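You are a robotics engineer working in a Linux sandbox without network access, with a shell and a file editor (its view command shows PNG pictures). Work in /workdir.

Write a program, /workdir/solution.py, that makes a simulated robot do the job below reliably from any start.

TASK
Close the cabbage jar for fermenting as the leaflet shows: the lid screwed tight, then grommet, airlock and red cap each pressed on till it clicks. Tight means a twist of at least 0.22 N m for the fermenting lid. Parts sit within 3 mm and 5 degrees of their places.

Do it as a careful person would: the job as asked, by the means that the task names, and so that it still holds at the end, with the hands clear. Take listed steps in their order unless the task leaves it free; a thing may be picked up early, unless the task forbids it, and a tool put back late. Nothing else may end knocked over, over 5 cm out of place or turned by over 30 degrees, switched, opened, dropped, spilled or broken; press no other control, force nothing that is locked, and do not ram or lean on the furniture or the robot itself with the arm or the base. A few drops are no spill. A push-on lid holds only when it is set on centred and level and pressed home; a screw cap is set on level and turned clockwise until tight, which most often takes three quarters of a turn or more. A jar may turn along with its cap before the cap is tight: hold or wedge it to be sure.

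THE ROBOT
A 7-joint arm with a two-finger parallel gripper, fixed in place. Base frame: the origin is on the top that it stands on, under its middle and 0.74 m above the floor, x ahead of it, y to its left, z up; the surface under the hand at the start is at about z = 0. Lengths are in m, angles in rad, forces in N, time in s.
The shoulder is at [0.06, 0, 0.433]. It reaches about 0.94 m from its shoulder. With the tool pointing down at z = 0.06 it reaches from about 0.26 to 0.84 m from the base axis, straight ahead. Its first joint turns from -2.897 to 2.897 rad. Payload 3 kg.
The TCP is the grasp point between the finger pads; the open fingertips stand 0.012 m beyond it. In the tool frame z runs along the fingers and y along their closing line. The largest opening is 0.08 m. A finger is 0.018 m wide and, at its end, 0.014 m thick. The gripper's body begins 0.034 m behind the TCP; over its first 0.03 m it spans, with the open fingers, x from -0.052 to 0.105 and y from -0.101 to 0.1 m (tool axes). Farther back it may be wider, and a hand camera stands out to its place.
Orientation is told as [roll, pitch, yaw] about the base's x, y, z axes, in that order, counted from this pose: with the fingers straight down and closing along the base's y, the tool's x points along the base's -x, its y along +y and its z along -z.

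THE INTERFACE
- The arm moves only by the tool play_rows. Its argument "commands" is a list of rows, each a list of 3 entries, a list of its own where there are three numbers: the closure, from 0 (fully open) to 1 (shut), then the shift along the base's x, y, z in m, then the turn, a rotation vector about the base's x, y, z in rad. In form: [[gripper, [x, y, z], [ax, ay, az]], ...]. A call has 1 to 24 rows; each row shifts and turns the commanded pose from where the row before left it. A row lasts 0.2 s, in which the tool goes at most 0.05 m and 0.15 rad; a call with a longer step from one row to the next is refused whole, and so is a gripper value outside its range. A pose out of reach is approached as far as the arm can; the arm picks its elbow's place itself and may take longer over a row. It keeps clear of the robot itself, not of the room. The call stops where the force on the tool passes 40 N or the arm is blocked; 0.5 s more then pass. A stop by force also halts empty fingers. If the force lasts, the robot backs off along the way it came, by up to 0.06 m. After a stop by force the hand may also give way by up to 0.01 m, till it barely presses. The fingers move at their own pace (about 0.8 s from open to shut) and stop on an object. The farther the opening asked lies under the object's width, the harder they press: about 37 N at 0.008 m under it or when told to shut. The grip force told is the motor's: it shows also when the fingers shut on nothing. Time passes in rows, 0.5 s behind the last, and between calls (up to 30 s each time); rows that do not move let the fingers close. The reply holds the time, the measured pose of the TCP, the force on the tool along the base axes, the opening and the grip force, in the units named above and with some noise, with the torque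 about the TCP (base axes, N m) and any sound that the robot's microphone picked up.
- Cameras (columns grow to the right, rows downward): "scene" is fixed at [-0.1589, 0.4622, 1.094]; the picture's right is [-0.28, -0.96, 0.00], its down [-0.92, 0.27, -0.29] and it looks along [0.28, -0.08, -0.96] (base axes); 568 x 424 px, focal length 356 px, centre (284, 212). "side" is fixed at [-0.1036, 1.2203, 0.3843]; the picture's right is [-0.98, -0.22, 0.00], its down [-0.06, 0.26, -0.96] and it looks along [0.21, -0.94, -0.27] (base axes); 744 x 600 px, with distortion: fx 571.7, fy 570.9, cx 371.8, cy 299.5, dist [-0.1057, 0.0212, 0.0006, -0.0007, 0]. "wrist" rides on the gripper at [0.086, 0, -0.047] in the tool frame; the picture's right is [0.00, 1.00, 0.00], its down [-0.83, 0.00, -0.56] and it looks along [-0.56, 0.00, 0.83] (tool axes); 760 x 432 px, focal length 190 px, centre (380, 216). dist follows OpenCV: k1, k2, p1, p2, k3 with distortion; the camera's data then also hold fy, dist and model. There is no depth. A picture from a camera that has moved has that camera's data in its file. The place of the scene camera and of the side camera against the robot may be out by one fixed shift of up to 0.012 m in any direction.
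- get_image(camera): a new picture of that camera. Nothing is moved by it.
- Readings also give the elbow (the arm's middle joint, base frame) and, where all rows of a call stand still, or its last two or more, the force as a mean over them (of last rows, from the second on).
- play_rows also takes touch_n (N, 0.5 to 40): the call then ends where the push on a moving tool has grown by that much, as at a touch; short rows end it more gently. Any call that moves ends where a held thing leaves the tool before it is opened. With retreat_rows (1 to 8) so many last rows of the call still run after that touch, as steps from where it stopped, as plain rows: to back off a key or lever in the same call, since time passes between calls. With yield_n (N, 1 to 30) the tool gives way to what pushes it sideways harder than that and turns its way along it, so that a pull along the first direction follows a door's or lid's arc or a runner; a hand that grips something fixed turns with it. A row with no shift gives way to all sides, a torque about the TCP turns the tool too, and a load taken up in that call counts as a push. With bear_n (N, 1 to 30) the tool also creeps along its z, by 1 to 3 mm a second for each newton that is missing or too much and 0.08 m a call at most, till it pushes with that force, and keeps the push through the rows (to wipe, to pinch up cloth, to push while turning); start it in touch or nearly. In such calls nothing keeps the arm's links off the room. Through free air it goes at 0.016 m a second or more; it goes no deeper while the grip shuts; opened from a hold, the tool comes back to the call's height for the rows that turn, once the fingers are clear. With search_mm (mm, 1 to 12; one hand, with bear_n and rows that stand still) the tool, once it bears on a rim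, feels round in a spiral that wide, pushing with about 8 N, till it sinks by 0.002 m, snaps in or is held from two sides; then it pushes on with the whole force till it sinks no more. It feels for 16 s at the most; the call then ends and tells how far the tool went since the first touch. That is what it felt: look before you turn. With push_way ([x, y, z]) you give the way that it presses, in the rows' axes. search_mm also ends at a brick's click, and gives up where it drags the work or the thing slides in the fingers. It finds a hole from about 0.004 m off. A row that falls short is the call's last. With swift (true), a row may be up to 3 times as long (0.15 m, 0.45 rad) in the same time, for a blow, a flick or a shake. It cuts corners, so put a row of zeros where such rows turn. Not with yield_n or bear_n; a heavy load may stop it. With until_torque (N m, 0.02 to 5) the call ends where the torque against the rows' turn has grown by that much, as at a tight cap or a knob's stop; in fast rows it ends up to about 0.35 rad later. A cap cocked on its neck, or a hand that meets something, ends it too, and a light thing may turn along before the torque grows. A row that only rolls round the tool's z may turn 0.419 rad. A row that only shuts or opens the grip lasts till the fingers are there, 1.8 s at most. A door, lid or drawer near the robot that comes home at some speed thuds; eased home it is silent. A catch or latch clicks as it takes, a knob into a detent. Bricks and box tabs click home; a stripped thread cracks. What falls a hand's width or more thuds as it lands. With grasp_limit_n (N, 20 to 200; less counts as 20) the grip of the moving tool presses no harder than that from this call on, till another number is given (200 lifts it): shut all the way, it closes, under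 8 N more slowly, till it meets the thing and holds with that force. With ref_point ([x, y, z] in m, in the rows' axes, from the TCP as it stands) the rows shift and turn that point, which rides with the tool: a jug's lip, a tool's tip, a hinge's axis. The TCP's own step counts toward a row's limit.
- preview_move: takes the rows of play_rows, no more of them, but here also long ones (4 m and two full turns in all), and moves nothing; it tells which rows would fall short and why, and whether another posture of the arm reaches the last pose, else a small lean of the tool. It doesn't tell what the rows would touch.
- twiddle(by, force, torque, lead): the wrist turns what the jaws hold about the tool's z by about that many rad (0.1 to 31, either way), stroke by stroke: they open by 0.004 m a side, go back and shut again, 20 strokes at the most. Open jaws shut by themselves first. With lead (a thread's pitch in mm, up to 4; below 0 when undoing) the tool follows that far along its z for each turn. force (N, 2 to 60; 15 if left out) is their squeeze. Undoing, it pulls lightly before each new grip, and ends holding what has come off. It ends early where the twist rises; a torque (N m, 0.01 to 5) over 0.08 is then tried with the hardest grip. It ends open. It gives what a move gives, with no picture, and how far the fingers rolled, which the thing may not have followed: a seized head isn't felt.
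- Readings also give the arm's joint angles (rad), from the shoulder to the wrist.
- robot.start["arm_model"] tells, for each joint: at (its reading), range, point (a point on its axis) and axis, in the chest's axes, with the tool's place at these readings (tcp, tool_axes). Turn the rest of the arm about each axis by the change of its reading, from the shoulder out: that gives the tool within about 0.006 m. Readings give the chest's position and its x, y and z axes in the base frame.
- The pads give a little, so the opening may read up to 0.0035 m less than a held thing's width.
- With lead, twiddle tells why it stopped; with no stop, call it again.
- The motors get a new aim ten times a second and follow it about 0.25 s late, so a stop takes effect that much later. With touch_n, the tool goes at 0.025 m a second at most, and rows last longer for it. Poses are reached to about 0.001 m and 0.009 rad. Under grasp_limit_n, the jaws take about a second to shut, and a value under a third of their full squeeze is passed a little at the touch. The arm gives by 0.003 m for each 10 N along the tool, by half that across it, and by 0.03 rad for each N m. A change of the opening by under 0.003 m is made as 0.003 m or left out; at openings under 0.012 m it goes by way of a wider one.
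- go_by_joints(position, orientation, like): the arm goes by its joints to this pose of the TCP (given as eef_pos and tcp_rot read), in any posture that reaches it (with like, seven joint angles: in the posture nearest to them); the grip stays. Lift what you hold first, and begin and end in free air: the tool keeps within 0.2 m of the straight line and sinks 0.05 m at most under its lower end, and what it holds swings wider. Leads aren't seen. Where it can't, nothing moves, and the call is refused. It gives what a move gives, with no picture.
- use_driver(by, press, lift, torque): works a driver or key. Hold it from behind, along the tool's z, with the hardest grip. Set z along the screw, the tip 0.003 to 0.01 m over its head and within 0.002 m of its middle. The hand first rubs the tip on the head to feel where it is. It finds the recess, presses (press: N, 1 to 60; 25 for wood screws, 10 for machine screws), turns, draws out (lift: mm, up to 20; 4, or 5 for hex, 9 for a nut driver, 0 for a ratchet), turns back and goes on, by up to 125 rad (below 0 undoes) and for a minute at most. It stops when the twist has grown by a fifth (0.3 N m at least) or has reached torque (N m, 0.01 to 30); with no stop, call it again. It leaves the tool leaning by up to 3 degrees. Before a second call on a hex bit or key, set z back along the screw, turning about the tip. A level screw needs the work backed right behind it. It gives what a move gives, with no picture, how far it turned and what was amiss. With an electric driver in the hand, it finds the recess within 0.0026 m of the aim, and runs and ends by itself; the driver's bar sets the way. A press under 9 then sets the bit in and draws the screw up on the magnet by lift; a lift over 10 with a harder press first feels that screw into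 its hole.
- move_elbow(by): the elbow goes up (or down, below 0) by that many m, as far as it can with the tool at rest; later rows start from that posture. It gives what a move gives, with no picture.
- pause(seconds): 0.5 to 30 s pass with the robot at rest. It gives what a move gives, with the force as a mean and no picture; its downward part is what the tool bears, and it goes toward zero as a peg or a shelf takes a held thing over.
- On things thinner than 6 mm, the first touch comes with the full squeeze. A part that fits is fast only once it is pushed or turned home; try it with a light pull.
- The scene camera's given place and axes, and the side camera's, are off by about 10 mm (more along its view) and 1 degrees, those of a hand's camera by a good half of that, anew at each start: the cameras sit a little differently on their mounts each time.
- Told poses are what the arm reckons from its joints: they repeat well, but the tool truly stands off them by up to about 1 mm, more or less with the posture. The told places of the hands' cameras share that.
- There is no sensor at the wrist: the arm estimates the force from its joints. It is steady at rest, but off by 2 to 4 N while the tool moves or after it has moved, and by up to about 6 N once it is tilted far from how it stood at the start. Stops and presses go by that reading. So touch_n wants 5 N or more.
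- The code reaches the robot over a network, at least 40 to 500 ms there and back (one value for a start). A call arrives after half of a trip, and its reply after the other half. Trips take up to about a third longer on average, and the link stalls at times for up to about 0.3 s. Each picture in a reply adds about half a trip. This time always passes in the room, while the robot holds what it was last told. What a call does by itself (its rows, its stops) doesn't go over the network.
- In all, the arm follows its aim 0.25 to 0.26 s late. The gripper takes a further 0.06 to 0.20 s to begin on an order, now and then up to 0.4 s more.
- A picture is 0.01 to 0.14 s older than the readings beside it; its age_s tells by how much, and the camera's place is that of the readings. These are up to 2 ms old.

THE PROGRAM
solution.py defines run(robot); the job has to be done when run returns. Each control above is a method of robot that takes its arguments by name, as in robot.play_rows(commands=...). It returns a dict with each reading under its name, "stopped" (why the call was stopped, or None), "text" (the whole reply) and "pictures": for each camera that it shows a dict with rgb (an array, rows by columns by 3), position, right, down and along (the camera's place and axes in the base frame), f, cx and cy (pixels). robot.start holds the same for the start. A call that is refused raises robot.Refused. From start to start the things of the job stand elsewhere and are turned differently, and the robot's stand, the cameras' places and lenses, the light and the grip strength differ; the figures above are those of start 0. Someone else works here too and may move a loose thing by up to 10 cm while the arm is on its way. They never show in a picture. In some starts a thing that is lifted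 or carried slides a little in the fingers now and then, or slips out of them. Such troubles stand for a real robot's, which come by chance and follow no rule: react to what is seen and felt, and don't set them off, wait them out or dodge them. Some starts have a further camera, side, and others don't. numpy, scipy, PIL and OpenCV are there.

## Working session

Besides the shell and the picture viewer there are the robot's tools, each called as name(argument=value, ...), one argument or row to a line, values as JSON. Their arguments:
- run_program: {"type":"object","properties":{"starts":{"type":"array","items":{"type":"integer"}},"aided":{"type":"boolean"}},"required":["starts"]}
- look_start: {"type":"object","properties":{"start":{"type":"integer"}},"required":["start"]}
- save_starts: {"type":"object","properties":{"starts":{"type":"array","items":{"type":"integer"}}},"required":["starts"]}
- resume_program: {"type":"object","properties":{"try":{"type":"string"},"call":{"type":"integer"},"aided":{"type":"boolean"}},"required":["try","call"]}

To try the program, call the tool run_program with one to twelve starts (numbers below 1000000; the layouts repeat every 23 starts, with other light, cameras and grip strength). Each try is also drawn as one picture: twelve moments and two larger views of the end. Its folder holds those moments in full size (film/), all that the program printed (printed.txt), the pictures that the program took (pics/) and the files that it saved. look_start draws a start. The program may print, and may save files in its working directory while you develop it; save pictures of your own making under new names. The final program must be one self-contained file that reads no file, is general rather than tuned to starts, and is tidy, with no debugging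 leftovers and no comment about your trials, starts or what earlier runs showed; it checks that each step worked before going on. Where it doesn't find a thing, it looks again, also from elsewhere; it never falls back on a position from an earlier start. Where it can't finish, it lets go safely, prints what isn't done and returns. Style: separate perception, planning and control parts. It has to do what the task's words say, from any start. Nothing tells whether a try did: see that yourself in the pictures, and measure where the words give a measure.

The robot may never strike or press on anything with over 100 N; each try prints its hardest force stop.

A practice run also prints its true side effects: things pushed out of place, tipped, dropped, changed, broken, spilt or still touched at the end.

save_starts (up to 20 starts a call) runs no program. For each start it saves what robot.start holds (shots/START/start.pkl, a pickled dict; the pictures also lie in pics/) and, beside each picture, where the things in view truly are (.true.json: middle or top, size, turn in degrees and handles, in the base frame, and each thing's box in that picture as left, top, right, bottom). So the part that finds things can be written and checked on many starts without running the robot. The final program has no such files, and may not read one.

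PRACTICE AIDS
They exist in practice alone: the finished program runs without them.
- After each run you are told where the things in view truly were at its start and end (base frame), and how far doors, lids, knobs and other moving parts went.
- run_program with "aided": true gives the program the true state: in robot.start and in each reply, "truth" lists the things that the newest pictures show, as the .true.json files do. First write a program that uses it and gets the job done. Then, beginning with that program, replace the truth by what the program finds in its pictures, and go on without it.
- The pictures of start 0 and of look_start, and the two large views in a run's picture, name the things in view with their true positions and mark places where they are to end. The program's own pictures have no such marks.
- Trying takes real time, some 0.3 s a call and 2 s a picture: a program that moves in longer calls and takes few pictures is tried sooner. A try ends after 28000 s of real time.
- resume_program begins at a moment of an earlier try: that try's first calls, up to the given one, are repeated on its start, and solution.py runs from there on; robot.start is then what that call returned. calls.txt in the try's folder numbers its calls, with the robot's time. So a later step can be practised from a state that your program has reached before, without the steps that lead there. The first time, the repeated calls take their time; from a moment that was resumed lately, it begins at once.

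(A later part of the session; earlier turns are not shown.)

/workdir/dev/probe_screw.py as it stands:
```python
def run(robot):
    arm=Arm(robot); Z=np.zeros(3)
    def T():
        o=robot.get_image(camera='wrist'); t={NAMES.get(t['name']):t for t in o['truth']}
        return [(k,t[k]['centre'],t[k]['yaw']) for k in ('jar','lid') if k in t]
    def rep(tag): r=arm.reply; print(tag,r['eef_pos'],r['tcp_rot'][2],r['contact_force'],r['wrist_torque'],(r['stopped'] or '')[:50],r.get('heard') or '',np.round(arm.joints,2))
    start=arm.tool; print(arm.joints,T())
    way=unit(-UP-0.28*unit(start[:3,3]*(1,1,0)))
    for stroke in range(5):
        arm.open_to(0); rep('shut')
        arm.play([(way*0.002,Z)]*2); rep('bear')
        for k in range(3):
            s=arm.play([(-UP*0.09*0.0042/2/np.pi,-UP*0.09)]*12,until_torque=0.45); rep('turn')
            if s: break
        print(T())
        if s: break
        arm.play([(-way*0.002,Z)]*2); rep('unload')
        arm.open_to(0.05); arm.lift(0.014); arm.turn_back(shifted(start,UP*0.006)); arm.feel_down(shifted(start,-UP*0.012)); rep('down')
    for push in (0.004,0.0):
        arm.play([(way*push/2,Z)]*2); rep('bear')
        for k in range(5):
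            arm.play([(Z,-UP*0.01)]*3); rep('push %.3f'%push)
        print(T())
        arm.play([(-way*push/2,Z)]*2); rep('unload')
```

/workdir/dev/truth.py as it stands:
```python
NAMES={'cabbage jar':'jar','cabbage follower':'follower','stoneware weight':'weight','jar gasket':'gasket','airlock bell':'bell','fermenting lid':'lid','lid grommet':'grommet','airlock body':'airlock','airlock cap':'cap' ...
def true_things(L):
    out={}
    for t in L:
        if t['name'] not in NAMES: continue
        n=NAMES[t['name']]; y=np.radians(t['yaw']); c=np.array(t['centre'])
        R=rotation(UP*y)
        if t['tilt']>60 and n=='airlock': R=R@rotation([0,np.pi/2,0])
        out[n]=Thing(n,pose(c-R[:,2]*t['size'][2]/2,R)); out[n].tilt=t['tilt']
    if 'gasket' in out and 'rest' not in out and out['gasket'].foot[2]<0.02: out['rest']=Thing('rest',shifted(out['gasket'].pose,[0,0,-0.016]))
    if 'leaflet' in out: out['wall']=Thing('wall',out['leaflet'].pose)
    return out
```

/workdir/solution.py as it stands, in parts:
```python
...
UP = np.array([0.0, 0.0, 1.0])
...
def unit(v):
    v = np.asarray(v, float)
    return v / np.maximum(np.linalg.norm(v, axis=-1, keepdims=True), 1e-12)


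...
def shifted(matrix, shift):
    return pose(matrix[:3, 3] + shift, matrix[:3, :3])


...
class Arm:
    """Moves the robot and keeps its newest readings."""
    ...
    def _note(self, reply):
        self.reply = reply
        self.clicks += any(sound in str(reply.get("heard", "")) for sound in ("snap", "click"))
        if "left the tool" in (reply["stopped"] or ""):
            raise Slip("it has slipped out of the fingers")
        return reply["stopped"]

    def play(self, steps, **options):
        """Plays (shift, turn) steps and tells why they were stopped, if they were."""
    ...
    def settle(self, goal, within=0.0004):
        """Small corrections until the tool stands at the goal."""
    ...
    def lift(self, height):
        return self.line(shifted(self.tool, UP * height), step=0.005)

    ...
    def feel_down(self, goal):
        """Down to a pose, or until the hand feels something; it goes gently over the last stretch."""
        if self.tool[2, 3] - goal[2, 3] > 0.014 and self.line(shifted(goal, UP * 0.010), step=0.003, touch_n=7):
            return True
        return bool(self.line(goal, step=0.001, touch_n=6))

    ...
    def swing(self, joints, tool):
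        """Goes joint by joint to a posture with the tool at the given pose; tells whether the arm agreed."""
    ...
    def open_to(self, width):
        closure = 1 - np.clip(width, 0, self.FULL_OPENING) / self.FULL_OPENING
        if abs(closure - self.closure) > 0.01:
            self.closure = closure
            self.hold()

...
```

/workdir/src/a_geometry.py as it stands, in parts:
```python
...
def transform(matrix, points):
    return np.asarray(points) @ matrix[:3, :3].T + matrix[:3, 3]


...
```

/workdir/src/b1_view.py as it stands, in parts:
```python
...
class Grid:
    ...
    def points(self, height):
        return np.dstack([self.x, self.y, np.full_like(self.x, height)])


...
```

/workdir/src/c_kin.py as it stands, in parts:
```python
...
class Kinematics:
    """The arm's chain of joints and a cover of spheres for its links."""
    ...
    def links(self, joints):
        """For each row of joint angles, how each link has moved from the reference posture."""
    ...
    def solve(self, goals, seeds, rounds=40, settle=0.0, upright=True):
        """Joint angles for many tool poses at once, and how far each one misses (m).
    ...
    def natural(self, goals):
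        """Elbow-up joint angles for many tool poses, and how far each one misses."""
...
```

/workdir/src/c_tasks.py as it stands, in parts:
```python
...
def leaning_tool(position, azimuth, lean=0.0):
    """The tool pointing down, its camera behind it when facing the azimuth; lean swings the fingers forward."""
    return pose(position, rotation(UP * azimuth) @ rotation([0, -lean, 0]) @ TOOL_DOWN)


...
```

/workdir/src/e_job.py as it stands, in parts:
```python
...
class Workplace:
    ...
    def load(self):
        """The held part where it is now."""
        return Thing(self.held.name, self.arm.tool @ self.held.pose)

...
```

```bash
cd /workdir; cat runs/038_start8/printed.txt | head -24 | cut -c1-200
```

```text
[ 0.721  0.038 -0.024  2.932  0.024  0.168 -2.646] [('jar', [0.314, 0.21, 0.075], -98.0), ('lid', [0.314, 0.21, 0.159], -55.0)]
shut [0.314, 0.21, 0.1744] -2.967 [0.1, -1.0, -0.2] [0.17, -0.01, 0.15]   [ 0.72  0.04 -0.02  2.93  0.03  0.17 -2.65]
bear [0.314, 0.21, 0.1743] -2.967 [0.2, 0.3, 9.7] [0.07, 0.05, 0.12]   [ 0.72  0.04 -0.03  2.93  0.02  0.16 -2.64]
turn [0.314, 0.2101, 0.1737] 2.237 [1.2, -0.5, 11.0] [-0.08, 0.11, 0.04]   [ 0.83  0.04 -0.13  2.93  0.01  0.16 -1.55]
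turn [0.3139, 0.2099, 0.1727] 1.153 [-1.1, -2.6, 15.0] [0.18, 0.18, 0.19]   [ 0.95  0.05 -0.24  2.93  0.05  0.16 -0.5 ]
turn [0.3138, 0.2101, 0.1721] 0.077 [0.1, -1.9, 13.7] [0.06, 0.07, 0.1]   [ 1.08  0.05 -0.36  2.93  0.12  0.16  0.53]
[('jar', [0.314, 0.21, 0.075], -98.0), ('lid', [0.314, 0.21, 0.157], 119.0)]
unload [0.3138, 0.2101, 0.1721] 0.078 [-0.6, -1.8, 5.1] [0.29, -0.03, 0.09]   [ 1.08  0.05 -0.36  2.93  0.11  0.16  0.53]
down [0.3137, 0.2103, 0.1722] -2.964 [0.9, 0.7, -0.3] [0.05, 0.02, 0.09] stopped in row 3: the force on the tool changed by  [ 0.97  0.05 -0.26  2.93  0.06  0.16 -2.67]
shut [0.3137, 0.2099, 0.1722] -2.967 [0.8, 0.6, 0.3] [-0.18, 0.08, 0.21]   [ 0.97  0.05 -0.26  2.93  0.07  0.16 -2.68]
bear [0.3137, 0.2099, 0.1721] -2.967 [-1.5, -0.1, 17.3] [-0.07, 0.21, 0.1]   [ 0.97  0.05 -0.26  2.93  0.07  0.16 -2.67]
turn [0.3139, 0.2102, 0.1713] 2.236 [-1.4, 0.3, 15.6] [-0.05, 0.09, 0.06]   [ 1.1   0.06 -0.37  2.93  0.11  0.16 -1.62]
turn [0.3142, 0.2103, 0.1707] 1.154 [-4.7, -3.9, 31.6] [-0.13, -0.03, -0.01]   [ 1.33  0.07 -0.57  2.92  0.24  0.16 -0.63]
turn [0.3144, 0.2099, 0.1706] 0.52 [0.5, 6.7, -13.3] [-0.08, -0.03, 0.25] stopped in row 9: the force on the tool passed its  [ 1.44  0.08 -0.67  2.92  0.27  0.17 -0.02]
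[('jar', [0.311, 0.203, 0.075], -107.0), ('lid', [0.311, 0.203, 0.155], -45.0)]
bear [0.3128, 0.1931, 0.1708] 0.48 [0.3, 7.3, -13.9] [-0.12, -0.18, 0.15] stopped in row 1: the force on the tool passed its  [ 1.39  0.05 -0.68  2.96  0.17  0.15  0.06]
push 0.004 [0.318, 0.183, 0.1707] 0.457 [-0.5, 3.2, -14.8] [0.36, 0.14, 0.12] stopped in row 1: the force on the tool passed its  [ 1.35  0.04 -0.68  2.97  0.17  0.14  0.04]
push 0.004 [0.3224, 0.174, 0.1709] 0.438 [0.5, 5.2, -10.8] [0.09, -0.11, 0.05] stopped in row 1: the force on the tool passed its  [ 1.31  0.04 -0.67  2.97  0.15  0.13  0.04]
push 0.004 [0.3252, 0.166, 0.1709] 0.43 [1.2, 4.2, -14.9] [0.07, 0.13, 0.18] stopped in row 1: the force on the tool passed its  [ 1.27  0.03 -0.67  2.98  0.14  0.13  0.04]
push 0.004 [0.3254, 0.163, 0.171] 0.44 [0.9, 5.4, -13.8] [0.06, -0.1, 0.21] stopped in row 1: the force on the tool passed its  [ 1.25  0.03 -0.66  2.99  0.12  0.13  0.03]
push 0.004 [0.3258, 0.1605, 0.171] 0.445 [1.1, 5.2, -14.1] [0.09, -0.02, 0.19] stopped in row 1: the force on the tool passed its  [ 1.24  0.03 -0.66  2.99  0.11  0.12  0.02]
[('jar', [0.321, 0.155, 0.075], -154.0), ('lid', [0.321, 0.155, 0.156], -48.0)]
unload [0.328, 0.1557, 0.1712] 0.459 [3.4, 0.2, -4.3] [-0.39, 0.11, 0.07] stopped in row 1: the force on the tool passed its  [ 1.2   0.03 -0.63  3.    0.14  0.09 -0.03]
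bear [0.3281, 0.1554, 0.1713] 0.468 [3.3, -2.0, -3.2] [0.1, 0.11, 0.11] stopped in row 1: the force on the tool passed its  [ 1.2   0.03 -0.62  3.01  0.16  0.08 -0.04]
```

```bash
cd /workdir; sed -n 125,165p runs/029_start8/printed.txt | cut -c1-170; python3 - <<'EOF'
import json,glob
for s in range(23):
    f=glob.glob(f'/workdir/shots/{s}/pics/*scene*.true.json') or glob.glob(f'/workdir/shots/{s}/**/*scene*.true.json',recursive=True)
    if not f: print(s,'none'); continue
    t=json.load(open(f[0])); t=t if isinstance(t,list) else t.get('things',t)
    for x in t:
        if x['name']=='cabbage jar':
            c=x.get('centre') or x.get('middle'); import math
            print(s,c,'r from shoulder axis %.3f'%math.hypot(c[0]-0.06,c[1]))
EOF
```

```text
  pic 57 fit jar  conf 0.57 moved [-0.1 -0.3  0. ] err [-1.2 -0.4  0. ] tilt 0/0 w 0.0800 ff 0.0
  pic 57 find_near lid conf [0.61] (array([ 0.8,  0.1, -3. ]), 'err [-0.4 -0.2 -0.4] tilt 0/0')
screw_lid t 584.1 [0.3142 0.2089 0.237 ]
   stop t 596.0 [0.3143, 0.2092, 0.1712] [1.0, 1.7, -0.1] stopped in row 8: the force on the tool changed by as much as was aske
   bear {'bear_n': 12.0} [0.3143, 0.2089, 0.1713] [-1.7, -0.6, 12.3]
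   bear {'bear_n': 19.200000000000003} [0.3144, 0.2089, 0.1712] [-4.0, -2.6, 21.5]
   stop t 609.8 [0.3166, 0.2091, 0.1691] [-0.7, -0.8, 13.1] stopped in row 15: the force on the tool passed its limit at 51 N (the
   stop t 623.0 [0.3146, 0.2083, 0.1696] [-0.2, 1.4, -0.4] stopped in row 5: the force on the tool changed by as much as was aske
   bear {'bear_n': 12.0} [0.3149, 0.2075, 0.1692] [-1.0, -6.8, 18.0]
   stop t 628.0 [0.3145, 0.2075, 0.1693] [1.9, 5.0, -2.9] stopped in row 3: the force on the tool passed its limit at 40 N (the 
   bear {'bear_n': 19.200000000000003} [0.3145, 0.2075, 0.1693] [1.9, 5.0, -2.9]
   stop t 629.2 [0.3137, 0.2069, 0.1692] [0.8, 4.4, -7.3] stopped in row 3: the force on the tool passed its limit at 40 N (the 
   stop t 639.2 [0.3149, 0.2081, 0.169] [0.5, 0.5, 1.7] stopped in row 2: the force on the tool changed by as much as was aske
   bear {'bear_n': 12.0} [0.3152, 0.2063, 0.1692] [0.3, -8.9, 12.0]
   bear {'bear_n': 19.200000000000003} [0.3152, 0.2063, 0.1691] [0.2, -8.5, 16.0]
   stop t 647.5 [0.3135, 0.2141, 0.1685] [-0.3, 2.3, -0.1] stopped in row 17: the force on the tool passed its limit at 42 N (the
   stop t 658.2 [0.3143, 0.2118, 0.1791] [-4.2, 6.0, 1.8] stopped in row 2: the force on the tool changed by as much as was aske
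   bear {'bear_n': 12.0} [0.3152, 0.2139, 0.1797] [-3.6, 12.4, 9.1]
   bear {'bear_n': 19.200000000000003} [0.3153, 0.2155, 0.1791] [-7.8, 12.8, 20.9]
   stop t 665.0 [0.3204, 0.2157, 0.1784] [1.3, 5.2, -0.6] stopped in row 6: the force on the tool passed its limit at 42 N (the 
   stop t 670.3 [0.3145, 0.2091, 0.1843] [0.9, 1.1, 0.2] stopped in row 3: the force on the tool changed by as much as was aske
   bear {'bear_n': 12.0} [0.3148, 0.2093, 0.1843] [-1.9, -0.4, 5.7]
   bear {'bear_n': 19.200000000000003} [0.3149, 0.2093, 0.1842] [-5.4, -3.9, 17.5]
   stop t 676.0 [0.3156, 0.2095, 0.1843] [0.0, 1.4, -0.5] stopped in row 3: the force on the tool passed its limit at 40 N (the 
   stop t 681.5 [0.3146, 0.2088, 0.1843] [0.1, 1.7, -1.2] stopped in row 3: the force on the tool changed by as much as was aske
   bear {'bear_n': 12.0} [0.3148, 0.2089, 0.1842] [-3.4, 0.0, 7.5]
   bear {'bear_n': 19.200000000000003} [0.3149, 0.2089, 0.1842] [-6.8, -2.9, 18.5]
   stop t 690.8 [0.3169, 0.2093, 0.1844] [1.3, 0.7, -0.5] stopped in row 15: the force on the tool passed its limit at 40 N (the
   stop t 702.0 [0.3152, 0.2086, 0.1843] [0.4, 0.9, 2.3] stopped in row 3: the force on the tool changed by as much as was aske
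   bear {'bear_n': 12.0} [0.3151, 0.2089, 0.1841] [-0.4, 0.6, 4.4]
   bear {'bear_n': 19.200000000000003} [0.3152, 0.209, 0.1841] [-4.3, -2.4, 14.2]
   stop t 720.1 [0.3197, 0.2089, 0.1843] [1.0, 0.7, 1.3] stopped in row 17: the force on the tool passed its limit at 44 N (the
lid: it does not get tight; looking again
recover lid t 733.6 [0.3154 0.2093 0.1916]
find_jar_again lid t 737.7 [0.3151 0.2085 0.2413]
  pic 59 fit jar  conf 0.38 moved [0.1 1.2 0. ] err [-5.1 -6.2  0. ] tilt 0/0 w 0.0800 ff 0.2
  pic 59 find_near lid conf [0.52] (array([ 3.9,  5.7, -4.6]), 'err [-1.2 -0.   1. ] tilt 2/0')
take lid t 752.5 [0.314  0.209  0.2371]
  pic 60 fit lid  conf 0.61 moved [ 0.1 -0.1 -1. ] err [-1.1 -0.2  0. ] tilt 0/0 w 0.0580 ff 0.1
  pic 61 fit lid  conf 0.60 moved [-0.1 -0.3  0. ] err [-1.2 -0.4  0. ] tilt 0/0 w 0.0580 ff 0.0
  pic 62 fit lid HELD conf 0.62 moved [-0.1  0.2  0. ] err [-1.2 -0.3  0. ] tilt 0/0 w 0.0384 ff 33.9
0 [0.301, 0.401, 0.075] r from shoulder axis 0.468
1 [0.384, 0.254, 0.075] r from shoulder axis 0.412
2 [0.416, -0.09, 0.075] r from shoulder axis 0.367
3 [0.681, 0.118, 0.075] r from shoulder axis 0.632
4 [0.424, 0.144, 0.075] r from shoulder axis 0.391
5 [0.62, 0.17, 0.075] r from shoulder axis 0.585
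6 [0.43, 0.543, 0.075] r from shoulder axis 0.657
7 [0.425, 0.15, 0.075] r from shoulder axis 0.395
8 [0.312, 0.211, 0.075] r from shoulder axis 0.329
9 [0.448, -0.143, 0.075] r from shoulder axis 0.414
10 [0.403, -0.139, 0.075] r from shoulder axis 0.370
11 [0.739, 0.048, 0.075] r from shoulder axis 0.681
12 [0.689, 0.12, 0.075] r from shoulder axis 0.640
13 [0.509, -0.013, 0.075] r from shoulder axis 0.449
14 [0.528, -0.041, 0.075] r from shoulder axis 0.470
15 [0.406, 0.235, 0.075] r from shoulder axis 0.418
16 [0.343, -0.195, 0.075] r from shoulder axis 0.344
17 [0.429, -0.361, 0.075] r from shoulder axis 0.516
18 [0.353, -0.09, 0.075] r from shoulder axis 0.307
19 [0.315, 0.314, 0.075] r from shoulder axis 0.405
20 [0.384, 0.086, 0.075] r from shoulder axis 0.335
21 [0.12, 0.424, 0.075] r from shoulder axis 0.428
22 [0.318, 0.411, 0.075] r from shoulder axis 0.485
```

```bash
cd /workdir; cat dev/lib.py | head -30; cat > dev/sv.py <<'EOF'
import pickle,glob,numpy as np
exec(''.join(open(f).read() for f in sorted(glob.glob('/workdir/src/*.py'))))
st=pickle.load(open('/workdir/shots/8/start.pkl','rb')); K=Kinematics(st)
def jac(q):
    L=K.links(q); tools=L[:,6]@K.tool
    axes=np.einsum("njab,jb->nja",L[...,:3,:3],K.axes); pts=np.einsum("njab,jb->nja",L[...,:3,:3],K.points)+L[...,:3,3]
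    return np.concatenate([np.cross(axes,tools[:,None,:3,3]-pts),0.25*axes],2)[0]
np.set_printoptions(precision=2,suppress=True,linewidth=150)
for r in (0.307,0.329,0.37,0.41,0.47,0.65):
    goal=leaning_tool([0.06+r,0,0.172],0)
    q=K.natural(goal)[0][0]; print('r',r)
    for k in range(0,61):
        if k%10==0:
            e=transform(K.links(q)[0,3],K.points[3])
            print('  ',q,'smin %.3f'%np.linalg.svd(jac(q))[1][-1],'elbow',e.round(3).tolist())
        n=np.linalg.svd(jac(q).T)[2][-1]
        if k==0: n=n*np.sign(n[0])
        else: n=n*np.sign(n@last)
        last=n; q=K.solve(goal,q+0.05*n)[0][0]
EOF
python3 dev/sv.py
```

```text
import pickle,time,json,glob,sys
for f in sorted(glob.glob('/workdir/src/*.py')): exec(compile(open(f).read(),f,'exec'))
exec(open('/workdir/dev/truth.py').read())
def load(s): return pickle.load(open(f'/workdir/shots/{s}/start.pkl','rb'))
def truths(s):
    T={}
    for k in (s%23,s):
      for f in glob.glob(f'/workdir/shots/{k}/pics/*.true.json'):
        for t in json.load(open(f))['things']: T[t['name']]=t
    return true_things(T.values())

def survey(s):
    d=pickle.load(open(glob.glob(f'/workdir/runs/02[23]_start{s%23+23}/survey.pkl')[0],'rb'))
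    S=d['start']; tool=pose(S['eef_pos'],Rotation.from_euler('xyz',S['tcp_rot']).as_matrix()@TOOL_DOWN)
    cam=Camera(S['pictures']['wrist'],tool); V=[]
    for v in d['views']:
        p=dict(v['pic']); p['rgb']=cv2.imdecode(p['rgb'],1); V.append(View(cam,p,0.08))
    return cam,V,true_things(d['truth'].values()),S
def overlay(view,things,half=None,scale=4,centre=None):
    c=view.project(centre if centre is not None else things[0].middle); half=half or 40
    M=np.array([[scale,0,-scale*(c[0]-half)],[0,scale,-scale*(c[1]-half)]])
    im=np.clip(cv2.warpAffine(view.rgb,M,(2*half*scale,)*2,flags=cv2.INTER_CUBIC),0,255).astype(np.uint8)[:,:,::-1].copy()
    for t in things:
        m=match_edges(view,t,[o for o in things if o is not t],0.0004)
        if m is None: continue
        for p,r,w in zip(view.project(transform(t.pose,m.points)),m.misses(t.pose),m.weights):
            cv2.circle(im,tuple((M@[*p,1]*8).round().astype(int)),9,(0,255,255) if abs(r)<1 and w>.3 else (255,0,255),-1,cv2.LINE_AA,3)
    return im
def tile(ims,cols,out='/workdir/dev/v.png'):
    H=max(i.shape[0] for i in ims); W=max(i.shape[1] for i in ims)
r 0.307
   [-0.    0.01  0.    3.   -0.    0.14  0.  ] smin 0.026 elbow [0.145, 0.0, 0.748]
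   [ 0.36  0.01 -0.35  3.    0.02  0.14 -0.02] smin 0.024 elbow [0.145, 0.002, 0.748]
   [ 0.71  0.01 -0.7   3.    0.06  0.14 -0.04] smin 0.017 elbow [0.145, 0.004, 0.748]
   [ 1.07  0.02 -1.04  3.    0.12  0.14 -0.08] smin 0.010 elbow [0.145, 0.008, 0.748]
   [ 1.38  0.05 -1.27  2.99  0.35  0.15 -0.24] smin 0.007 elbow [0.145, 0.025, 0.747]
   [ 1.51  0.14 -1.3   2.95  0.73  0.2  -0.51] smin 0.017 elbow [0.143, 0.061, 0.743]
   [ 1.63  0.31 -1.33  2.9   1.09  0.34 -0.75] smin 0.037 elbow [0.133, 0.119, 0.728]
r 0.329
   [-0.    0.05 -0.    2.93 -0.    0.16  0.  ] smin 0.032 elbow [0.158, 0.0, 0.745]
   [ 0.36  0.05 -0.33  2.93  0.1   0.16 -0.07] smin 0.029 elbow [0.158, 0.008, 0.745]
   [ 0.71  0.06 -0.64  2.93  0.23  0.17 -0.16] smin 0.023 elbow [0.158, 0.019, 0.744]
   [ 1.04  0.1  -0.92  2.92  0.43  0.18 -0.3 ] smin 0.020 elbow [0.157, 0.036, 0.743]
   [ 1.31  0.17 -1.11  2.89  0.73  0.24 -0.51] smin 0.025 elbow [0.155, 0.068, 0.738]
   [ 1.51  0.33 -1.24  2.84  1.04  0.36 -0.73] smin 0.044 elbow [0.146, 0.122, 0.724]
   [ 1.66  0.59 -1.33  2.81  1.3   0.6  -0.88] smin 0.074 elbow [0.124, 0.198, 0.685]
r 0.37
   [-0.    0.12 -0.    2.81 -0.    0.21  0.  ] smin 0.045 elbow [0.18, 0.0, 0.737]
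   [ 0.34  0.13 -0.3   2.8   0.17  0.22 -0.12] smin 0.043 elbow [0.18, 0.017, 0.736]
   [ 0.67  0.15 -0.58  2.8   0.37  0.23 -0.27] smin 0.039 elbow [0.179, 0.037, 0.735]
   [ 0.98  0.21 -0.83  2.77  0.61  0.27 -0.44] smin 0.040 elbow [0.178, 0.065, 0.731]
   [ 1.24  0.32 -1.04  2.74  0.88  0.36 -0.63] smin 0.051 elbow [0.172, 0.109, 0.72]
   [ 1.45  0.52 -1.21  2.7   1.15  0.54 -0.8 ] smin 0.074 elbow [0.159, 0.173, 0.692]
   [ 1.59  0.82 -1.32  2.68  1.37  0.8  -0.91] smin 0.104 elbow [0.135, 0.246, 0.634]
r 0.41
   [-0.    0.19 -0.    2.68 -0.    0.27  0.  ] smin 0.057 elbow [0.201, 0.0, 0.728]
   [ 0.33  0.2  -0.28  2.68  0.21  0.27 -0.15] smin 0.056 elbow [0.201, 0.023, 0.727]
   [ 0.64  0.24 -0.55  2.67  0.43  0.3  -0.31] smin 0.055 elbow [0.2, 0.05, 0.724]
   [ 0.93  0.31 -0.8   2.64  0.68  0.35 -0.49] smin 0.059 elbow [0.197, 0.086, 0.717]
   [ 1.19  0.44 -1.02  2.61  0.94  0.47 -0.67] smin 0.072 elbow [0.19, 0.136, 0.7]
   [ 1.39  0.67 -1.19  2.58  1.2   0.67 -0.82] smin 0.095 elbow [0.175, 0.202, 0.662]
   [ 1.52  0.97 -1.31  2.56  1.4   0.94 -0.9 ] smin 0.120 elbow [0.154, 0.268, 0.594]
r 0.47
   [-0.    0.3  -0.    2.49 -0.    0.35  0.  ] smin 0.076 elbow [0.232, 0.0, 0.711]
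   [ 0.31  0.31 -0.27  2.49  0.23  0.36 -0.17] smin 0.075 elbow [0.231, 0.031, 0.709]
   [ 0.61  0.36 -0.53  2.47  0.47  0.4  -0.34] smin 0.077 elbow [0.23, 0.067, 0.704]
   [ 0.88  0.45 -0.78  2.44  0.73  0.48 -0.52] smin 0.084 elbow [0.226, 0.11, 0.692]
   [ 1.12  0.61 -1.    2.41  0.99  0.62 -0.68] smin 0.098 elbow [0.218, 0.166, 0.666]
   [ 1.3   0.86 -1.18  2.38  1.23  0.83 -0.81] smin 0.115 elbow [0.204, 0.229, 0.617]
   [ 1.41  1.16 -1.32  2.37  1.44  1.11 -0.87] smin 0.134 elbow [0.186, 0.282, 0.54]
r 0.65
   [-0.    0.67 -0.    1.81 -0.    0.66  0.  ] smin 0.114 elbow [0.32, 0.0, 0.63]
   [ 0.26  0.69 -0.28  1.8   0.28  0.69 -0.17] smin 0.113 elbow [0.32, 0.045, 0.626]
   [ 0.5   0.77 -0.55  1.78  0.56  0.75 -0.34] smin 0.111 elbow [0.317, 0.092, 0.612]
   [ 0.72  0.9  -0.81  1.76  0.84  0.87 -0.49] smin 0.111 elbow [0.313, 0.141, 0.585]
   [ 0.88  1.1  -1.06  1.73  1.11  1.04 -0.6 ] smin 0.115 elbow [0.306, 0.186, 0.541]
   [ 0.99  1.35 -1.29  1.71  1.38  1.26 -0.66] smin 0.122 elbow [0.299, 0.218, 0.48]
   [ 1.04  1.63 -1.5   1.71  1.64  1.51 -0.67] smin 0.128 elbow [0.291, 0.23, 0.409]
```

```bash
cd /workdir; python3 - <<'EOF'
s=open('dev/probe_screw.py').read()
s=s.replace("    way=unit(","""    import pickle
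    K=Kinematics(pickle.load(open('/workdir/shots/8/start.pkl','rb'))) if 'arm_model' not in robot.start else Kinematics(robot.start)
    arm.lift(0.06); q=arm.joints+np.array([1.66,0.55,-1.33,-0.1,1.3,0.44,-0.88])*np.array([-1,1,-1,1,-1,1,-1])
    q=K.solve(arm.tool,q)[0][0]; print(q, arm.swing(q,arm.tool)); rep('swung')
    arm.settle(shifted(start,UP*0.02)); arm.feel_down(shifted(start,-UP*0.012)); rep('down')
    way=unit(""")
open('dev/probe_screw.py','w').write(s)
EOF
cat src/*.py dev/truth.py dev/probe_screw.py > solution.py
```

```text
(no output)
```

resume_program(
  try="runs/029_start8",
  call=241,
  aided=true,
)

```text
start 8: the program crashed; ended at 392 s after 3 calls; force stops 1, the hardest at 58 N; side effects: kraut lid is still touched; picture: runs/039_start8/film.png
truly, at the start (base frame, m): cabbage jar middle [0.312, 0.211, 0.075], turned -96.0 degrees; cabbage follower middle [0.111, 0.304, 0.023], turned -75.0 degrees; stoneware weight middle [0.267, 0.59, 0.014], turned -105.0 degrees; jar gasket middle [0.424, 0.463, 0.018], turned -84.0 degrees; airlock bell middle [0.281, -0.156, 0.018], turned 53.0 degrees; fermenting lid middle [0.377, 0.035, 0.019], turned -95.0 degrees; lid grommet middle [0.22, -0.211, 0.009], turned -138.0 degrees; airlock body middle [0.452, 0.205, 0.018], turned -119.0 degrees; airlock cap middle [0.434, -0.127, 0.006], turned -17.0 degrees; gasket rest middle [0.424, 0.463, 0.008], turned -84.0 degrees
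truly, at the end (base frame, m): cabbage jar middle [0.314, 0.21, 0.075], turned -98.0 degrees; cabbage follower middle [0.316, 0.211, 0.115], turned -113.0 degrees; stoneware weight middle [0.317, 0.211, 0.111], turned -135.0 degrees; jar gasket middle [0.314, 0.209, 0.132], turned 0.0 degrees; airlock bell middle [0.281, -0.156, 0.018], turned 53.0 degrees; fermenting lid middle [0.314, 0.21, 0.159], turned -56.0 degrees; lid grommet middle [0.22, -0.211, 0.009], turned -138.0 degrees; airlock body middle [0.452, 0.205, 0.018], turned -119.0 degrees; airlock cap middle [0.434, -0.127, 0.006], turned -17.0 degrees; airlock block middle [0.26, -0.01, 0.012], turned -90.0 degrees; gasket rest middle [0.423, 0.463, 0.008], turned -84.0 degrees
[ 0.721  0.038 -0.024  2.932  0.024  0.168 -2.646] [('jar', [0.314, 0.21, 0.075], -98.0), ('lid', [0.314, 0.21, 0.159], -55.0)]
Traceback (most recent call last):
  File "solution.py", line 1677, in run
    q=K.solve(arm.tool,q)[0][0]; print(q, arm.swing(q,arm.tool)); rep('swung')
                                          ~~~~~~~~~^^^^^^^^^^^^
  File "solution.py", line 1267, in swing
    raise Setback(f"the arm was stopped on its way ({reply['stopped']})")
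<run_path>.Setback: the arm was stopped on its way (the force on the tool passed its limit at 58 N (the readings are from after the stop); the commanded pose is now the measured one)
```

```bash
cd /workdir; cat runs/039_start8/printed.txt | head -32 | cut -c1-200
```

```text
[ 0.721  0.038 -0.024  2.932  0.024  0.168 -2.646] [('jar', [0.314, 0.21, 0.075], -98.0), ('lid', [0.314, 0.21, 0.159], -55.0)]
Traceback (most recent call last):
  File "solution.py", line 1677, in run
    q=K.solve(arm.tool,q)[0][0]; print(q, arm.swing(q,arm.tool)); rep('swung')
                                          ~~~~~~~~~^^^^^^^^^^^^
  File "solution.py", line 1267, in swing
    raise Setback(f"the arm was stopped on its way ({reply['stopped']})")
<run_path>.Setback: the arm was stopped on its way (the force on the tool passed its limit at 58 N (the readings are from after the stop); the commanded pose is now the measured one)
```

```bash
cd /workdir; python3 - <<'EOF'
s=open('dev/probe_screw.py').read()
s=s.replace("arm.lift(0.06);","arm.lift(0.12);")
s=s.replace("print(q, arm.swing(q,arm.tool)); rep('swung')","""tool=arm.tool
    for j in np.linspace(arm.joints,q,5)[1:]:
        j=K.solve(tool,j)[0][0]; print(j.round(2),arm.swing(j,tool)); rep('swung')""")
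open('dev/probe_screw.py','w').write(s)
EOF
cat src/*.py dev/truth.py dev/probe_screw.py > solution.py
```

```text
(no output)
```

resume_program(
  try="runs/029_start8",
  call=241,
  aided=true,
)

```text
start 8: the program ran to its end; ended at 434 s after 30 calls; force stops 2, the hardest at 41 N; side effects: kraut lid is still touched; picture: runs/040_start8/film.png
truly, at the start (base frame, m): cabbage jar middle [0.312, 0.211, 0.075], turned -96.0 degrees; cabbage follower middle [0.111, 0.304, 0.023], turned -75.0 degrees; stoneware weight middle [0.267, 0.59, 0.014], turned -105.0 degrees; jar gasket middle [0.424, 0.463, 0.018], turned -84.0 degrees; airlock bell middle [0.281, -0.156, 0.018], turned 53.0 degrees; fermenting lid middle [0.377, 0.035, 0.019], turned -95.0 degrees; lid grommet middle [0.22, -0.211, 0.009], turned -138.0 degrees; airlock body middle [0.452, 0.205, 0.018], turned -119.0 degrees; airlock cap middle [0.434, -0.127, 0.006], turned -17.0 degrees; gasket rest middle [0.424, 0.463, 0.008], turned -84.0 degrees
truly, at the end (base frame, m): cabbage jar middle [0.314, 0.209, 0.075], turned -109.0 degrees; cabbage follower middle [0.316, 0.209, 0.115], turned -124.0 degrees; stoneware weight middle [0.318, 0.209, 0.111], turned -146.0 degrees; jar gasket middle [0.314, 0.208, 0.132], turned -11.0 degrees; airlock bell middle [0.281, -0.156, 0.018], turned 53.0 degrees; fermenting lid middle [0.314, 0.209, 0.159], turned -90.0 degrees; lid grommet middle [0.22, -0.211, 0.009], turned -138.0 degrees; airlock body middle [0.452, 0.205, 0.018], turned -119.0 degrees; airlock cap middle [0.434, -0.127, 0.006], turned -17.0 degrees; airlock block middle [0.26, -0.01, 0.012], turned -90.0 degrees; gasket rest middle [0.423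, 0.463, 0.008], turned -84.0 degrees
force on the tool changed by  [-0.75  0.23  1.22  2.87 -0.86  0.28 -2.03]
shut [0.3144, 0.2098, 0.1742] -2.965 [0.3, -0.3, 2.8] [0.11, 0.04, 0.17]   [-0.75  0.23  1.22  2.87 -0.85  0.29 -2.03]
bear [0.3144, 0.2098, 0.1739] -2.965 [-1.5, -4.1, 28.6] [0.05, 0.23, 0.17]   [-0.74  0.23  1.21  2.87 -0.86  0.28 -2.03]
turn [0.3145, 0.2097, 0.1738] 3.068 [-1.5, 0.7, 4.7] [0.01, -0.02, 0.12] stopped in row 5: the force on the tool passed its  [-0.7   0.2   1.18  2.88 -0.78  0.26 -1.83]
[('jar', [0.314, 0.21, 0.075], -98.0), ('lid', [0.314, 0.21, 0.159], -70.0)]
bear [0.3145, 0.2097, 0.1738] 3.068 [-1.4, -0.2, 3.8] [0.21, 0.08, 0.07] stopped in row 2: the force on the tool passed its  [-0.7   0.19  1.18  2.88 -0.78  0.26 -1.83]
push 0.004 [0.3145, 0.2097, 0.1738] 3.039 [2.5, 2.6, -0.3] [0.05, 0.18, 0.07]   [-0.69  0.19  1.18  2.88 -0.76  0.26 -1.81]
push 0.004 [0.3145, 0.2097, 0.1738] 3.011 [0.8, 0.6, -0.9] [0.08, -0.06, 0.11]   [-0.69  0.18  1.17  2.88 -0.76  0.25 -1.79]
push 0.004 [0.3145, 0.2097, 0.1738] 2.981 [0.5, 2.1, -1.3] [-0.02, -0.07, 0.18]   [-0.68  0.18  1.17  2.88 -0.75  0.25 -1.76]
push 0.004 [0.3145, 0.2096, 0.1738] 2.951 [0.1, 2.1, -1.1] [0.0, 0.12, 0.05]   [-0.67  0.18  1.16  2.88 -0.74  0.24 -1.74]
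push 0.004 [0.3145, 0.2096, 0.1738] 2.921 [1.5, 1.5, -1.7] [0.07, -0.01, 0.11]   [-0.66  0.17  1.16  2.89 -0.73  0.24 -1.72]
[('jar', [0.314, 0.21, 0.075], -98.0), ('lid', [0.314, 0.21, 0.159], -79.0)]
unload [0.3142, 0.209, 0.175] 2.921 [0.6, 1.5, -21.6] [0.04, 0.02, 0.09]   [-0.7   0.17  1.19  2.89 -0.71  0.24 -1.73]
bear [0.3145, 0.2092, 0.1752] 2.921 [0.6, 1.4, -21.7] [0.01, 0.04, 0.09]   [-0.7   0.17  1.19  2.89 -0.71  0.24 -1.73]
push 0.000 [0.3148, 0.209, 0.1755] 2.889 [0.1, 1.8, -22.0] [-0.07, -0.01, 0.08]   [-0.7   0.16  1.2   2.89 -0.69  0.24 -1.72]
push 0.000 [0.3148, 0.2094, 0.1755] 2.862 [1.7, 2.0, -21.8] [-0.12, 0.15, 0.06]   [-0.7   0.16  1.2   2.89 -0.68  0.24 -1.7 ]
push 0.000 [0.3148, 0.2095, 0.1756] 2.836 [0.9, 0.8, -21.7] [-0.08, 0.09, -0.03]   [-0.7   0.16  1.2   2.89 -0.67  0.25 -1.68]
push 0.000 [0.3142, 0.2088, 0.1759] 2.803 [-0.1, 0.2, -21.5] [-0.02, -0.01, 0.01]   [-0.7   0.16  1.21  2.9  -0.65  0.24 -1.66]
push 0.000 [0.3147, 0.2092, 0.1759] 2.777 [0.5, -0.3, -20.8] [-0.06, 0.06, 0.05]   [-0.69  0.16  1.21  2.89 -0.64  0.24 -1.64]
[('jar', [0.314, 0.209, 0.076], -108.0), ('lid', [0.314, 0.209, 0.16], -88.0)]
unload [0.3149, 0.209, 0.1759] 2.77 [0.1, 0.2, -21.1] [-0.02, 0.01, 0.02]   [-0.7   0.15  1.21  2.89 -0.64  0.24 -1.64]
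```

```bash
cd /workdir; cat runs/040_start8/printed.txt | head -36 | cut -c1-200
```

```text
[ 0.721  0.038 -0.024  2.932  0.024  0.168 -2.646] [('jar', [0.314, 0.21, 0.075], -98.0), ('lid', [0.314, 0.21, 0.159], -55.0)]
[ 0.36 -0.47  0.39  2.92  0.28  0.68 -2.83] True
swung [0.3137, 0.2096, 0.2943] -2.967 [0.8, 0.8, -0.2] [0.01, 0.07, 0.01]   [ 0.4  -0.46  0.35  2.92  0.25  0.67 -2.8 ]
[ 0.04 -0.56  0.76  2.9   0.57  0.76 -3.03] True
swung [0.3136, 0.2098, 0.2941] -2.967 [0.0, 1.3, 0.2] [-0.03, 0.0, 0.06]   [ 0.09 -0.54  0.7   2.9   0.52  0.74 -3.  ]
[-1.58  0.71  2.13  2.87 -0.8   0.87 -2.06] True
swung [0.3134, 0.2092, 0.2938] -2.962 [-0.1, 0.0, -0.5] [0.12, 0.06, 0.0]   [-1.54  0.76  2.08  2.86 -0.86  0.92 -2.02]
[-1.54  0.75  2.09  2.86 -0.85  0.91 -2.02] True
swung [0.3137, 0.2094, 0.294] -2.962 [0.1, 0.5, 0.2] [0.09, 0.04, 0.03]   [-1.52  0.78  2.06  2.86 -0.88  0.94 -2.  ]
down [0.3144, 0.2096, 0.1741] -2.965 [0.3, 0.5, 0.6] [0.05, 0.1, 0.1] stopped in row 8: the force on the tool changed by  [-0.75  0.23  1.22  2.87 -0.86  0.28 -2.03]
shut [0.3144, 0.2098, 0.1742] -2.965 [0.3, -0.3, 2.8] [0.11, 0.04, 0.17]   [-0.75  0.23  1.22  2.87 -0.85  0.29 -2.03]
bear [0.3144, 0.2098, 0.1739] -2.965 [-1.5, -4.1, 28.6] [0.05, 0.23, 0.17]   [-0.74  0.23  1.21  2.87 -0.86  0.28 -2.03]
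turn [0.3145, 0.2097, 0.1738] 3.068 [-1.5, 0.7, 4.7] [0.01, -0.02, 0.12] stopped in row 5: the force on the tool passed its  [-0.7   0.2   1.18  2.88 -0.78  0.26 -1.83]
[('jar', [0.314, 0.21, 0.075], -98.0), ('lid', [0.314, 0.21, 0.159], -70.0)]
bear [0.3145, 0.2097, 0.1738] 3.068 [-1.4, -0.2, 3.8] [0.21, 0.08, 0.07] stopped in row 2: the force on the tool passed its  [-0.7   0.19  1.18  2.88 -0.78  0.26 -1.83]
push 0.004 [0.3145, 0.2097, 0.1738] 3.039 [2.5, 2.6, -0.3] [0.05, 0.18, 0.07]   [-0.69  0.19  1.18  2.88 -0.76  0.26 -1.81]
push 0.004 [0.3145, 0.2097, 0.1738] 3.011 [0.8, 0.6, -0.9] [0.08, -0.06, 0.11]   [-0.69  0.18  1.17  2.88 -0.76  0.25 -1.79]
push 0.004 [0.3145, 0.2097, 0.1738] 2.981 [0.5, 2.1, -1.3] [-0.02, -0.07, 0.18]   [-0.68  0.18  1.17  2.88 -0.75  0.25 -1.76]
push 0.004 [0.3145, 0.2096, 0.1738] 2.951 [0.1, 2.1, -1.1] [0.0, 0.12, 0.05]   [-0.67  0.18  1.16  2.88 -0.74  0.24 -1.74]
push 0.004 [0.3145, 0.2096, 0.1738] 2.921 [1.5, 1.5, -1.7] [0.07, -0.01, 0.11]   [-0.66  0.17  1.16  2.89 -0.73  0.24 -1.72]
[('jar', [0.314, 0.21, 0.075], -98.0), ('lid', [0.314, 0.21, 0.159], -79.0)]
unload [0.3142, 0.209, 0.175] 2.921 [0.6, 1.5, -21.6] [0.04, 0.02, 0.09]   [-0.7   0.17  1.19  2.89 -0.71  0.24 -1.73]
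bear [0.3145, 0.2092, 0.1752] 2.921 [0.6, 1.4, -21.7] [0.01, 0.04, 0.09]   [-0.7   0.17  1.19  2.89 -0.71  0.24 -1.73]
push 0.000 [0.3148, 0.209, 0.1755] 2.889 [0.1, 1.8, -22.0] [-0.07, -0.01, 0.08]   [-0.7   0.16  1.2   2.89 -0.69  0.24 -1.72]
push 0.000 [0.3148, 0.2094, 0.1755] 2.862 [1.7, 2.0, -21.8] [-0.12, 0.15, 0.06]   [-0.7   0.16  1.2   2.89 -0.68  0.24 -1.7 ]
push 0.000 [0.3148, 0.2095, 0.1756] 2.836 [0.9, 0.8, -21.7] [-0.08, 0.09, -0.03]   [-0.7   0.16  1.2   2.89 -0.67  0.25 -1.68]
push 0.000 [0.3142, 0.2088, 0.1759] 2.803 [-0.1, 0.2, -21.5] [-0.02, -0.01, 0.01]   [-0.7   0.16  1.21  2.9  -0.65  0.24 -1.66]
push 0.000 [0.3147, 0.2092, 0.1759] 2.777 [0.5, -0.3, -20.8] [-0.06, 0.06, 0.05]   [-0.69  0.16  1.21  2.89 -0.64  0.24 -1.64]
[('jar', [0.314, 0.209, 0.076], -108.0), ('lid', [0.314, 0.209, 0.16], -88.0)]
unload [0.3149, 0.209, 0.1759] 2.77 [0.1, 0.2, -21.1] [-0.02, 0.01, 0.02]   [-0.7   0.15  1.21  2.89 -0.64  0.24 -1.64]
```

```bash
cd /workdir; cat > dev/probe_screw.py <<'EOF'
def run(robot):
    arm=Arm(robot); Z=np.zeros(3)
    def T():
        o=robot.get_image(camera='wrist'); t={NAMES.get(t['name']):t for t in o['truth']}
        return [(k,t[k]['centre'],t[k]['yaw']) for k in ('jar','lid') if k in t]
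    def rep(tag): r=arm.reply; print(tag,r['clock'],r['eef_pos'],r['tcp_rot'][2],r['contact_force'],r['wrist_torque'],(r['stopped'] or '')[:50],r.get('heard') or '',np.round(arm.joints,2))
    arm.lift(0.002)
    for k in range(3):
        r=robot.twiddle(by=12,force=15,torque=0.4,lead=4); arm._note(r); rep('twiddle'); print(r['text'][:500]); print(T())
        if r['stopped']: break
    arm.open_to(0); rep('shut')
    for k in range(6):
        arm.play([(Z,-UP*0.01)]*3); rep('slow')
    print(T())
EOF
cat src/*.py dev/truth.py dev/probe_screw.py > solution.py
```

```text
(no output)
```

resume_program(
  try="runs/029_start8",
  call=241,
  aided=true,
)

```text
start 8: the program ran to its end; ended at 438 s after 11 calls; force stops 0; side effects: kraut lid is still touched; picture: runs/041_start8/film.png
truly, at the start (base frame, m): cabbage jar middle [0.312, 0.211, 0.075], turned -96.0 degrees; cabbage follower middle [0.111, 0.304, 0.023], turned -75.0 degrees; stoneware weight middle [0.267, 0.59, 0.014], turned -105.0 degrees; jar gasket middle [0.424, 0.463, 0.018], turned -84.0 degrees; airlock bell middle [0.281, -0.156, 0.018], turned 53.0 degrees; fermenting lid middle [0.377, 0.035, 0.019], turned -95.0 degrees; lid grommet middle [0.22, -0.211, 0.009], turned -138.0 degrees; airlock body middle [0.452, 0.205, 0.018], turned -119.0 degrees; airlock cap middle [0.434, -0.127, 0.006], turned -17.0 degrees; gasket rest middle [0.424, 0.463, 0.008], turned -84.0 degrees
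truly, at the end (base frame, m): cabbage jar middle [0.313, 0.209, 0.075], turned -100.0 degrees; cabbage follower middle [0.315, 0.211, 0.115], turned -115.0 degrees; stoneware weight middle [0.317, 0.211, 0.111], turned -136.0 degrees; jar gasket middle [0.313, 0.209, 0.132], turned -2.0 degrees; airlock bell middle [0.281, -0.156, 0.018], turned 53.0 degrees; fermenting lid middle [0.313, 0.209, 0.153], turned 123.0 degrees; lid grommet middle [0.22, -0.211, 0.009], turned -138.0 degrees; airlock body middle [0.452, 0.205, 0.018], turned -119.0 degrees; airlock cap middle [0.434, -0.127, 0.006], turned -17.0 degrees; airlock block middle [0.26, -0.01, 0.012], turned -90.0 degrees; gasket rest middle [0.423, 0.463, 0.008], turned -84.0 degrees
twiddle 427.2 [0.3144, 0.2107, 0.1697] 0.766 [0.8, 0.6, -0.1] [0.0, 0.07, 0.04] the twist at the wrist rose to the torque asked fo  [ 0.57  0.06  0.11  2.93 -0.04  0.14 -0.04]
clock: 427.2
eef_pos: [0.3144, 0.2107, 0.1697]
tcp_rot: [0.0, -0.007, 0.766]
contact_force: [0.8, 0.6, -0.1]
mean force: [0.96, 0.63, -0.22]
wrist_torque: [0.0, 0.07, 0.04]
gripper_width: 0.0592
finger_force: 0.0
joint angles: [0.574, 0.061, 0.106, 2.93, -0.044, 0.143, -0.044]
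elbow: [0.1399, 0.0623, 0.743]
chest position: [0.0001, -0.0, 0.433]
chest axes: [[1.0, 0.0, 0.0], [0.0, 1.0, 0.0], [0.0, 0.0, 1.0]]
fingers rolled: 9.355
strokes: 5
stopped: the twist at the wrist rose to the torque asked
[('jar', [0.313, 0.209, 0.075], -100.0), ('lid', [0.313, 0.209, 0.153], 123.0)]
shut 429.4 [0.3144, 0.2107, 0.1696] 0.766 [0.9, 0.2, -0.1] [-0.08, 0.0, 0.1]   [ 0.57  0.06  0.11  2.93 -0.04  0.14 -0.04]
slow 430.8 [0.3145, 0.2108, 0.1696] 0.758 [1.7, -0.5, 0.0] [0.04, 0.1, 0.77]   [ 0.57  0.06  0.1   2.93 -0.04  0.14 -0.04]
slow 432.1 [0.3147, 0.2109, 0.1696] 0.719 [1.8, 1.5, 0.1] [-0.15, 0.04, 0.62]   [ 0.58  0.06  0.1   2.93 -0.04  0.14  0.  ]
slow 433.5 [0.3146, 0.2108, 0.1696] 0.691 [1.7, 0.5, -0.7] [-0.07, 0.01, 0.64]   [ 0.58  0.06  0.1   2.93 -0.04  0.14  0.03]
slow 434.9 [0.3148, 0.2109, 0.1696] 0.655 [2.1, 0.0, -0.6] [-0.08, -0.06, 0.61]   [ 0.59  0.06  0.09  2.93 -0.04  0.14  0.07]
slow 436.2 [0.3146, 0.2107, 0.1696] 0.625 [1.8, 0.7, -1.0] [-0.13, -0.05, 0.6]   [ 0.59  0.06  0.09  2.93 -0.04  0.14  0.1 ]
slow 437.6 [0.3147, 0.2107, 0.1696] 0.598 [2.2, -0.2, -0.6] [-0.03, 0.0, 0.61]   [ 0.6   0.06  0.08  2.93 -0.04  0.14  0.12]
[('jar', [0.313, 0.209, 0.075], -100.0), ('lid', [0.313, 0.209, 0.153], 123.0)]
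```

```bash
cd /workdir; cat runs/041_start8/printed.txt | head -50 | cut -c1-400
```

```text
twiddle 427.2 [0.3144, 0.2107, 0.1697] 0.766 [0.8, 0.6, -0.1] [0.0, 0.07, 0.04] the twist at the wrist rose to the torque asked fo  [ 0.57  0.06  0.11  2.93 -0.04  0.14 -0.04]
clock: 427.2
eef_pos: [0.3144, 0.2107, 0.1697]
tcp_rot: [0.0, -0.007, 0.766]
contact_force: [0.8, 0.6, -0.1]
mean force: [0.96, 0.63, -0.22]
wrist_torque: [0.0, 0.07, 0.04]
gripper_width: 0.0592
finger_force: 0.0
joint angles: [0.574, 0.061, 0.106, 2.93, -0.044, 0.143, -0.044]
elbow: [0.1399, 0.0623, 0.743]
chest position: [0.0001, -0.0, 0.433]
chest axes: [[1.0, 0.0, 0.0], [0.0, 1.0, 0.0], [0.0, 0.0, 1.0]]
fingers rolled: 9.355
strokes: 5
stopped: the twist at the wrist rose to the torque asked
[('jar', [0.313, 0.209, 0.075], -100.0), ('lid', [0.313, 0.209, 0.153], 123.0)]
shut 429.4 [0.3144, 0.2107, 0.1696] 0.766 [0.9, 0.2, -0.1] [-0.08, 0.0, 0.1]   [ 0.57  0.06  0.11  2.93 -0.04  0.14 -0.04]
slow 430.8 [0.3145, 0.2108, 0.1696] 0.758 [1.7, -0.5, 0.0] [0.04, 0.1, 0.77]   [ 0.57  0.06  0.1   2.93 -0.04  0.14 -0.04]
slow 432.1 [0.3147, 0.2109, 0.1696] 0.719 [1.8, 1.5, 0.1] [-0.15, 0.04, 0.62]   [ 0.58  0.06  0.1   2.93 -0.04  0.14  0.  ]
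slow 433.5 [0.3146, 0.2108, 0.1696] 0.691 [1.7, 0.5, -0.7] [-0.07, 0.01, 0.64]   [ 0.58  0.06  0.1   2.93 -0.04  0.14  0.03]
slow 434.9 [0.3148, 0.2109, 0.1696] 0.655 [2.1, 0.0, -0.6] [-0.08, -0.06, 0.61]   [ 0.59  0.06  0.09  2.93 -0.04  0.14  0.07]
slow 436.2 [0.3146, 0.2107, 0.1696] 0.625 [1.8, 0.7, -1.0] [-0.13, -0.05, 0.6]   [ 0.59  0.06  0.09  2.93 -0.04  0.14  0.1 ]
slow 437.6 [0.3147, 0.2107, 0.1696] 0.598 [2.2, -0.2, -0.6] [-0.03, 0.0, 0.61]   [ 0.6   0.06  0.08  2.93 -0.04  0.14  0.12]
[('jar', [0.313, 0.209, 0.075], -100.0), ('lid', [0.313, 0.209, 0.153], 123.0)]
```

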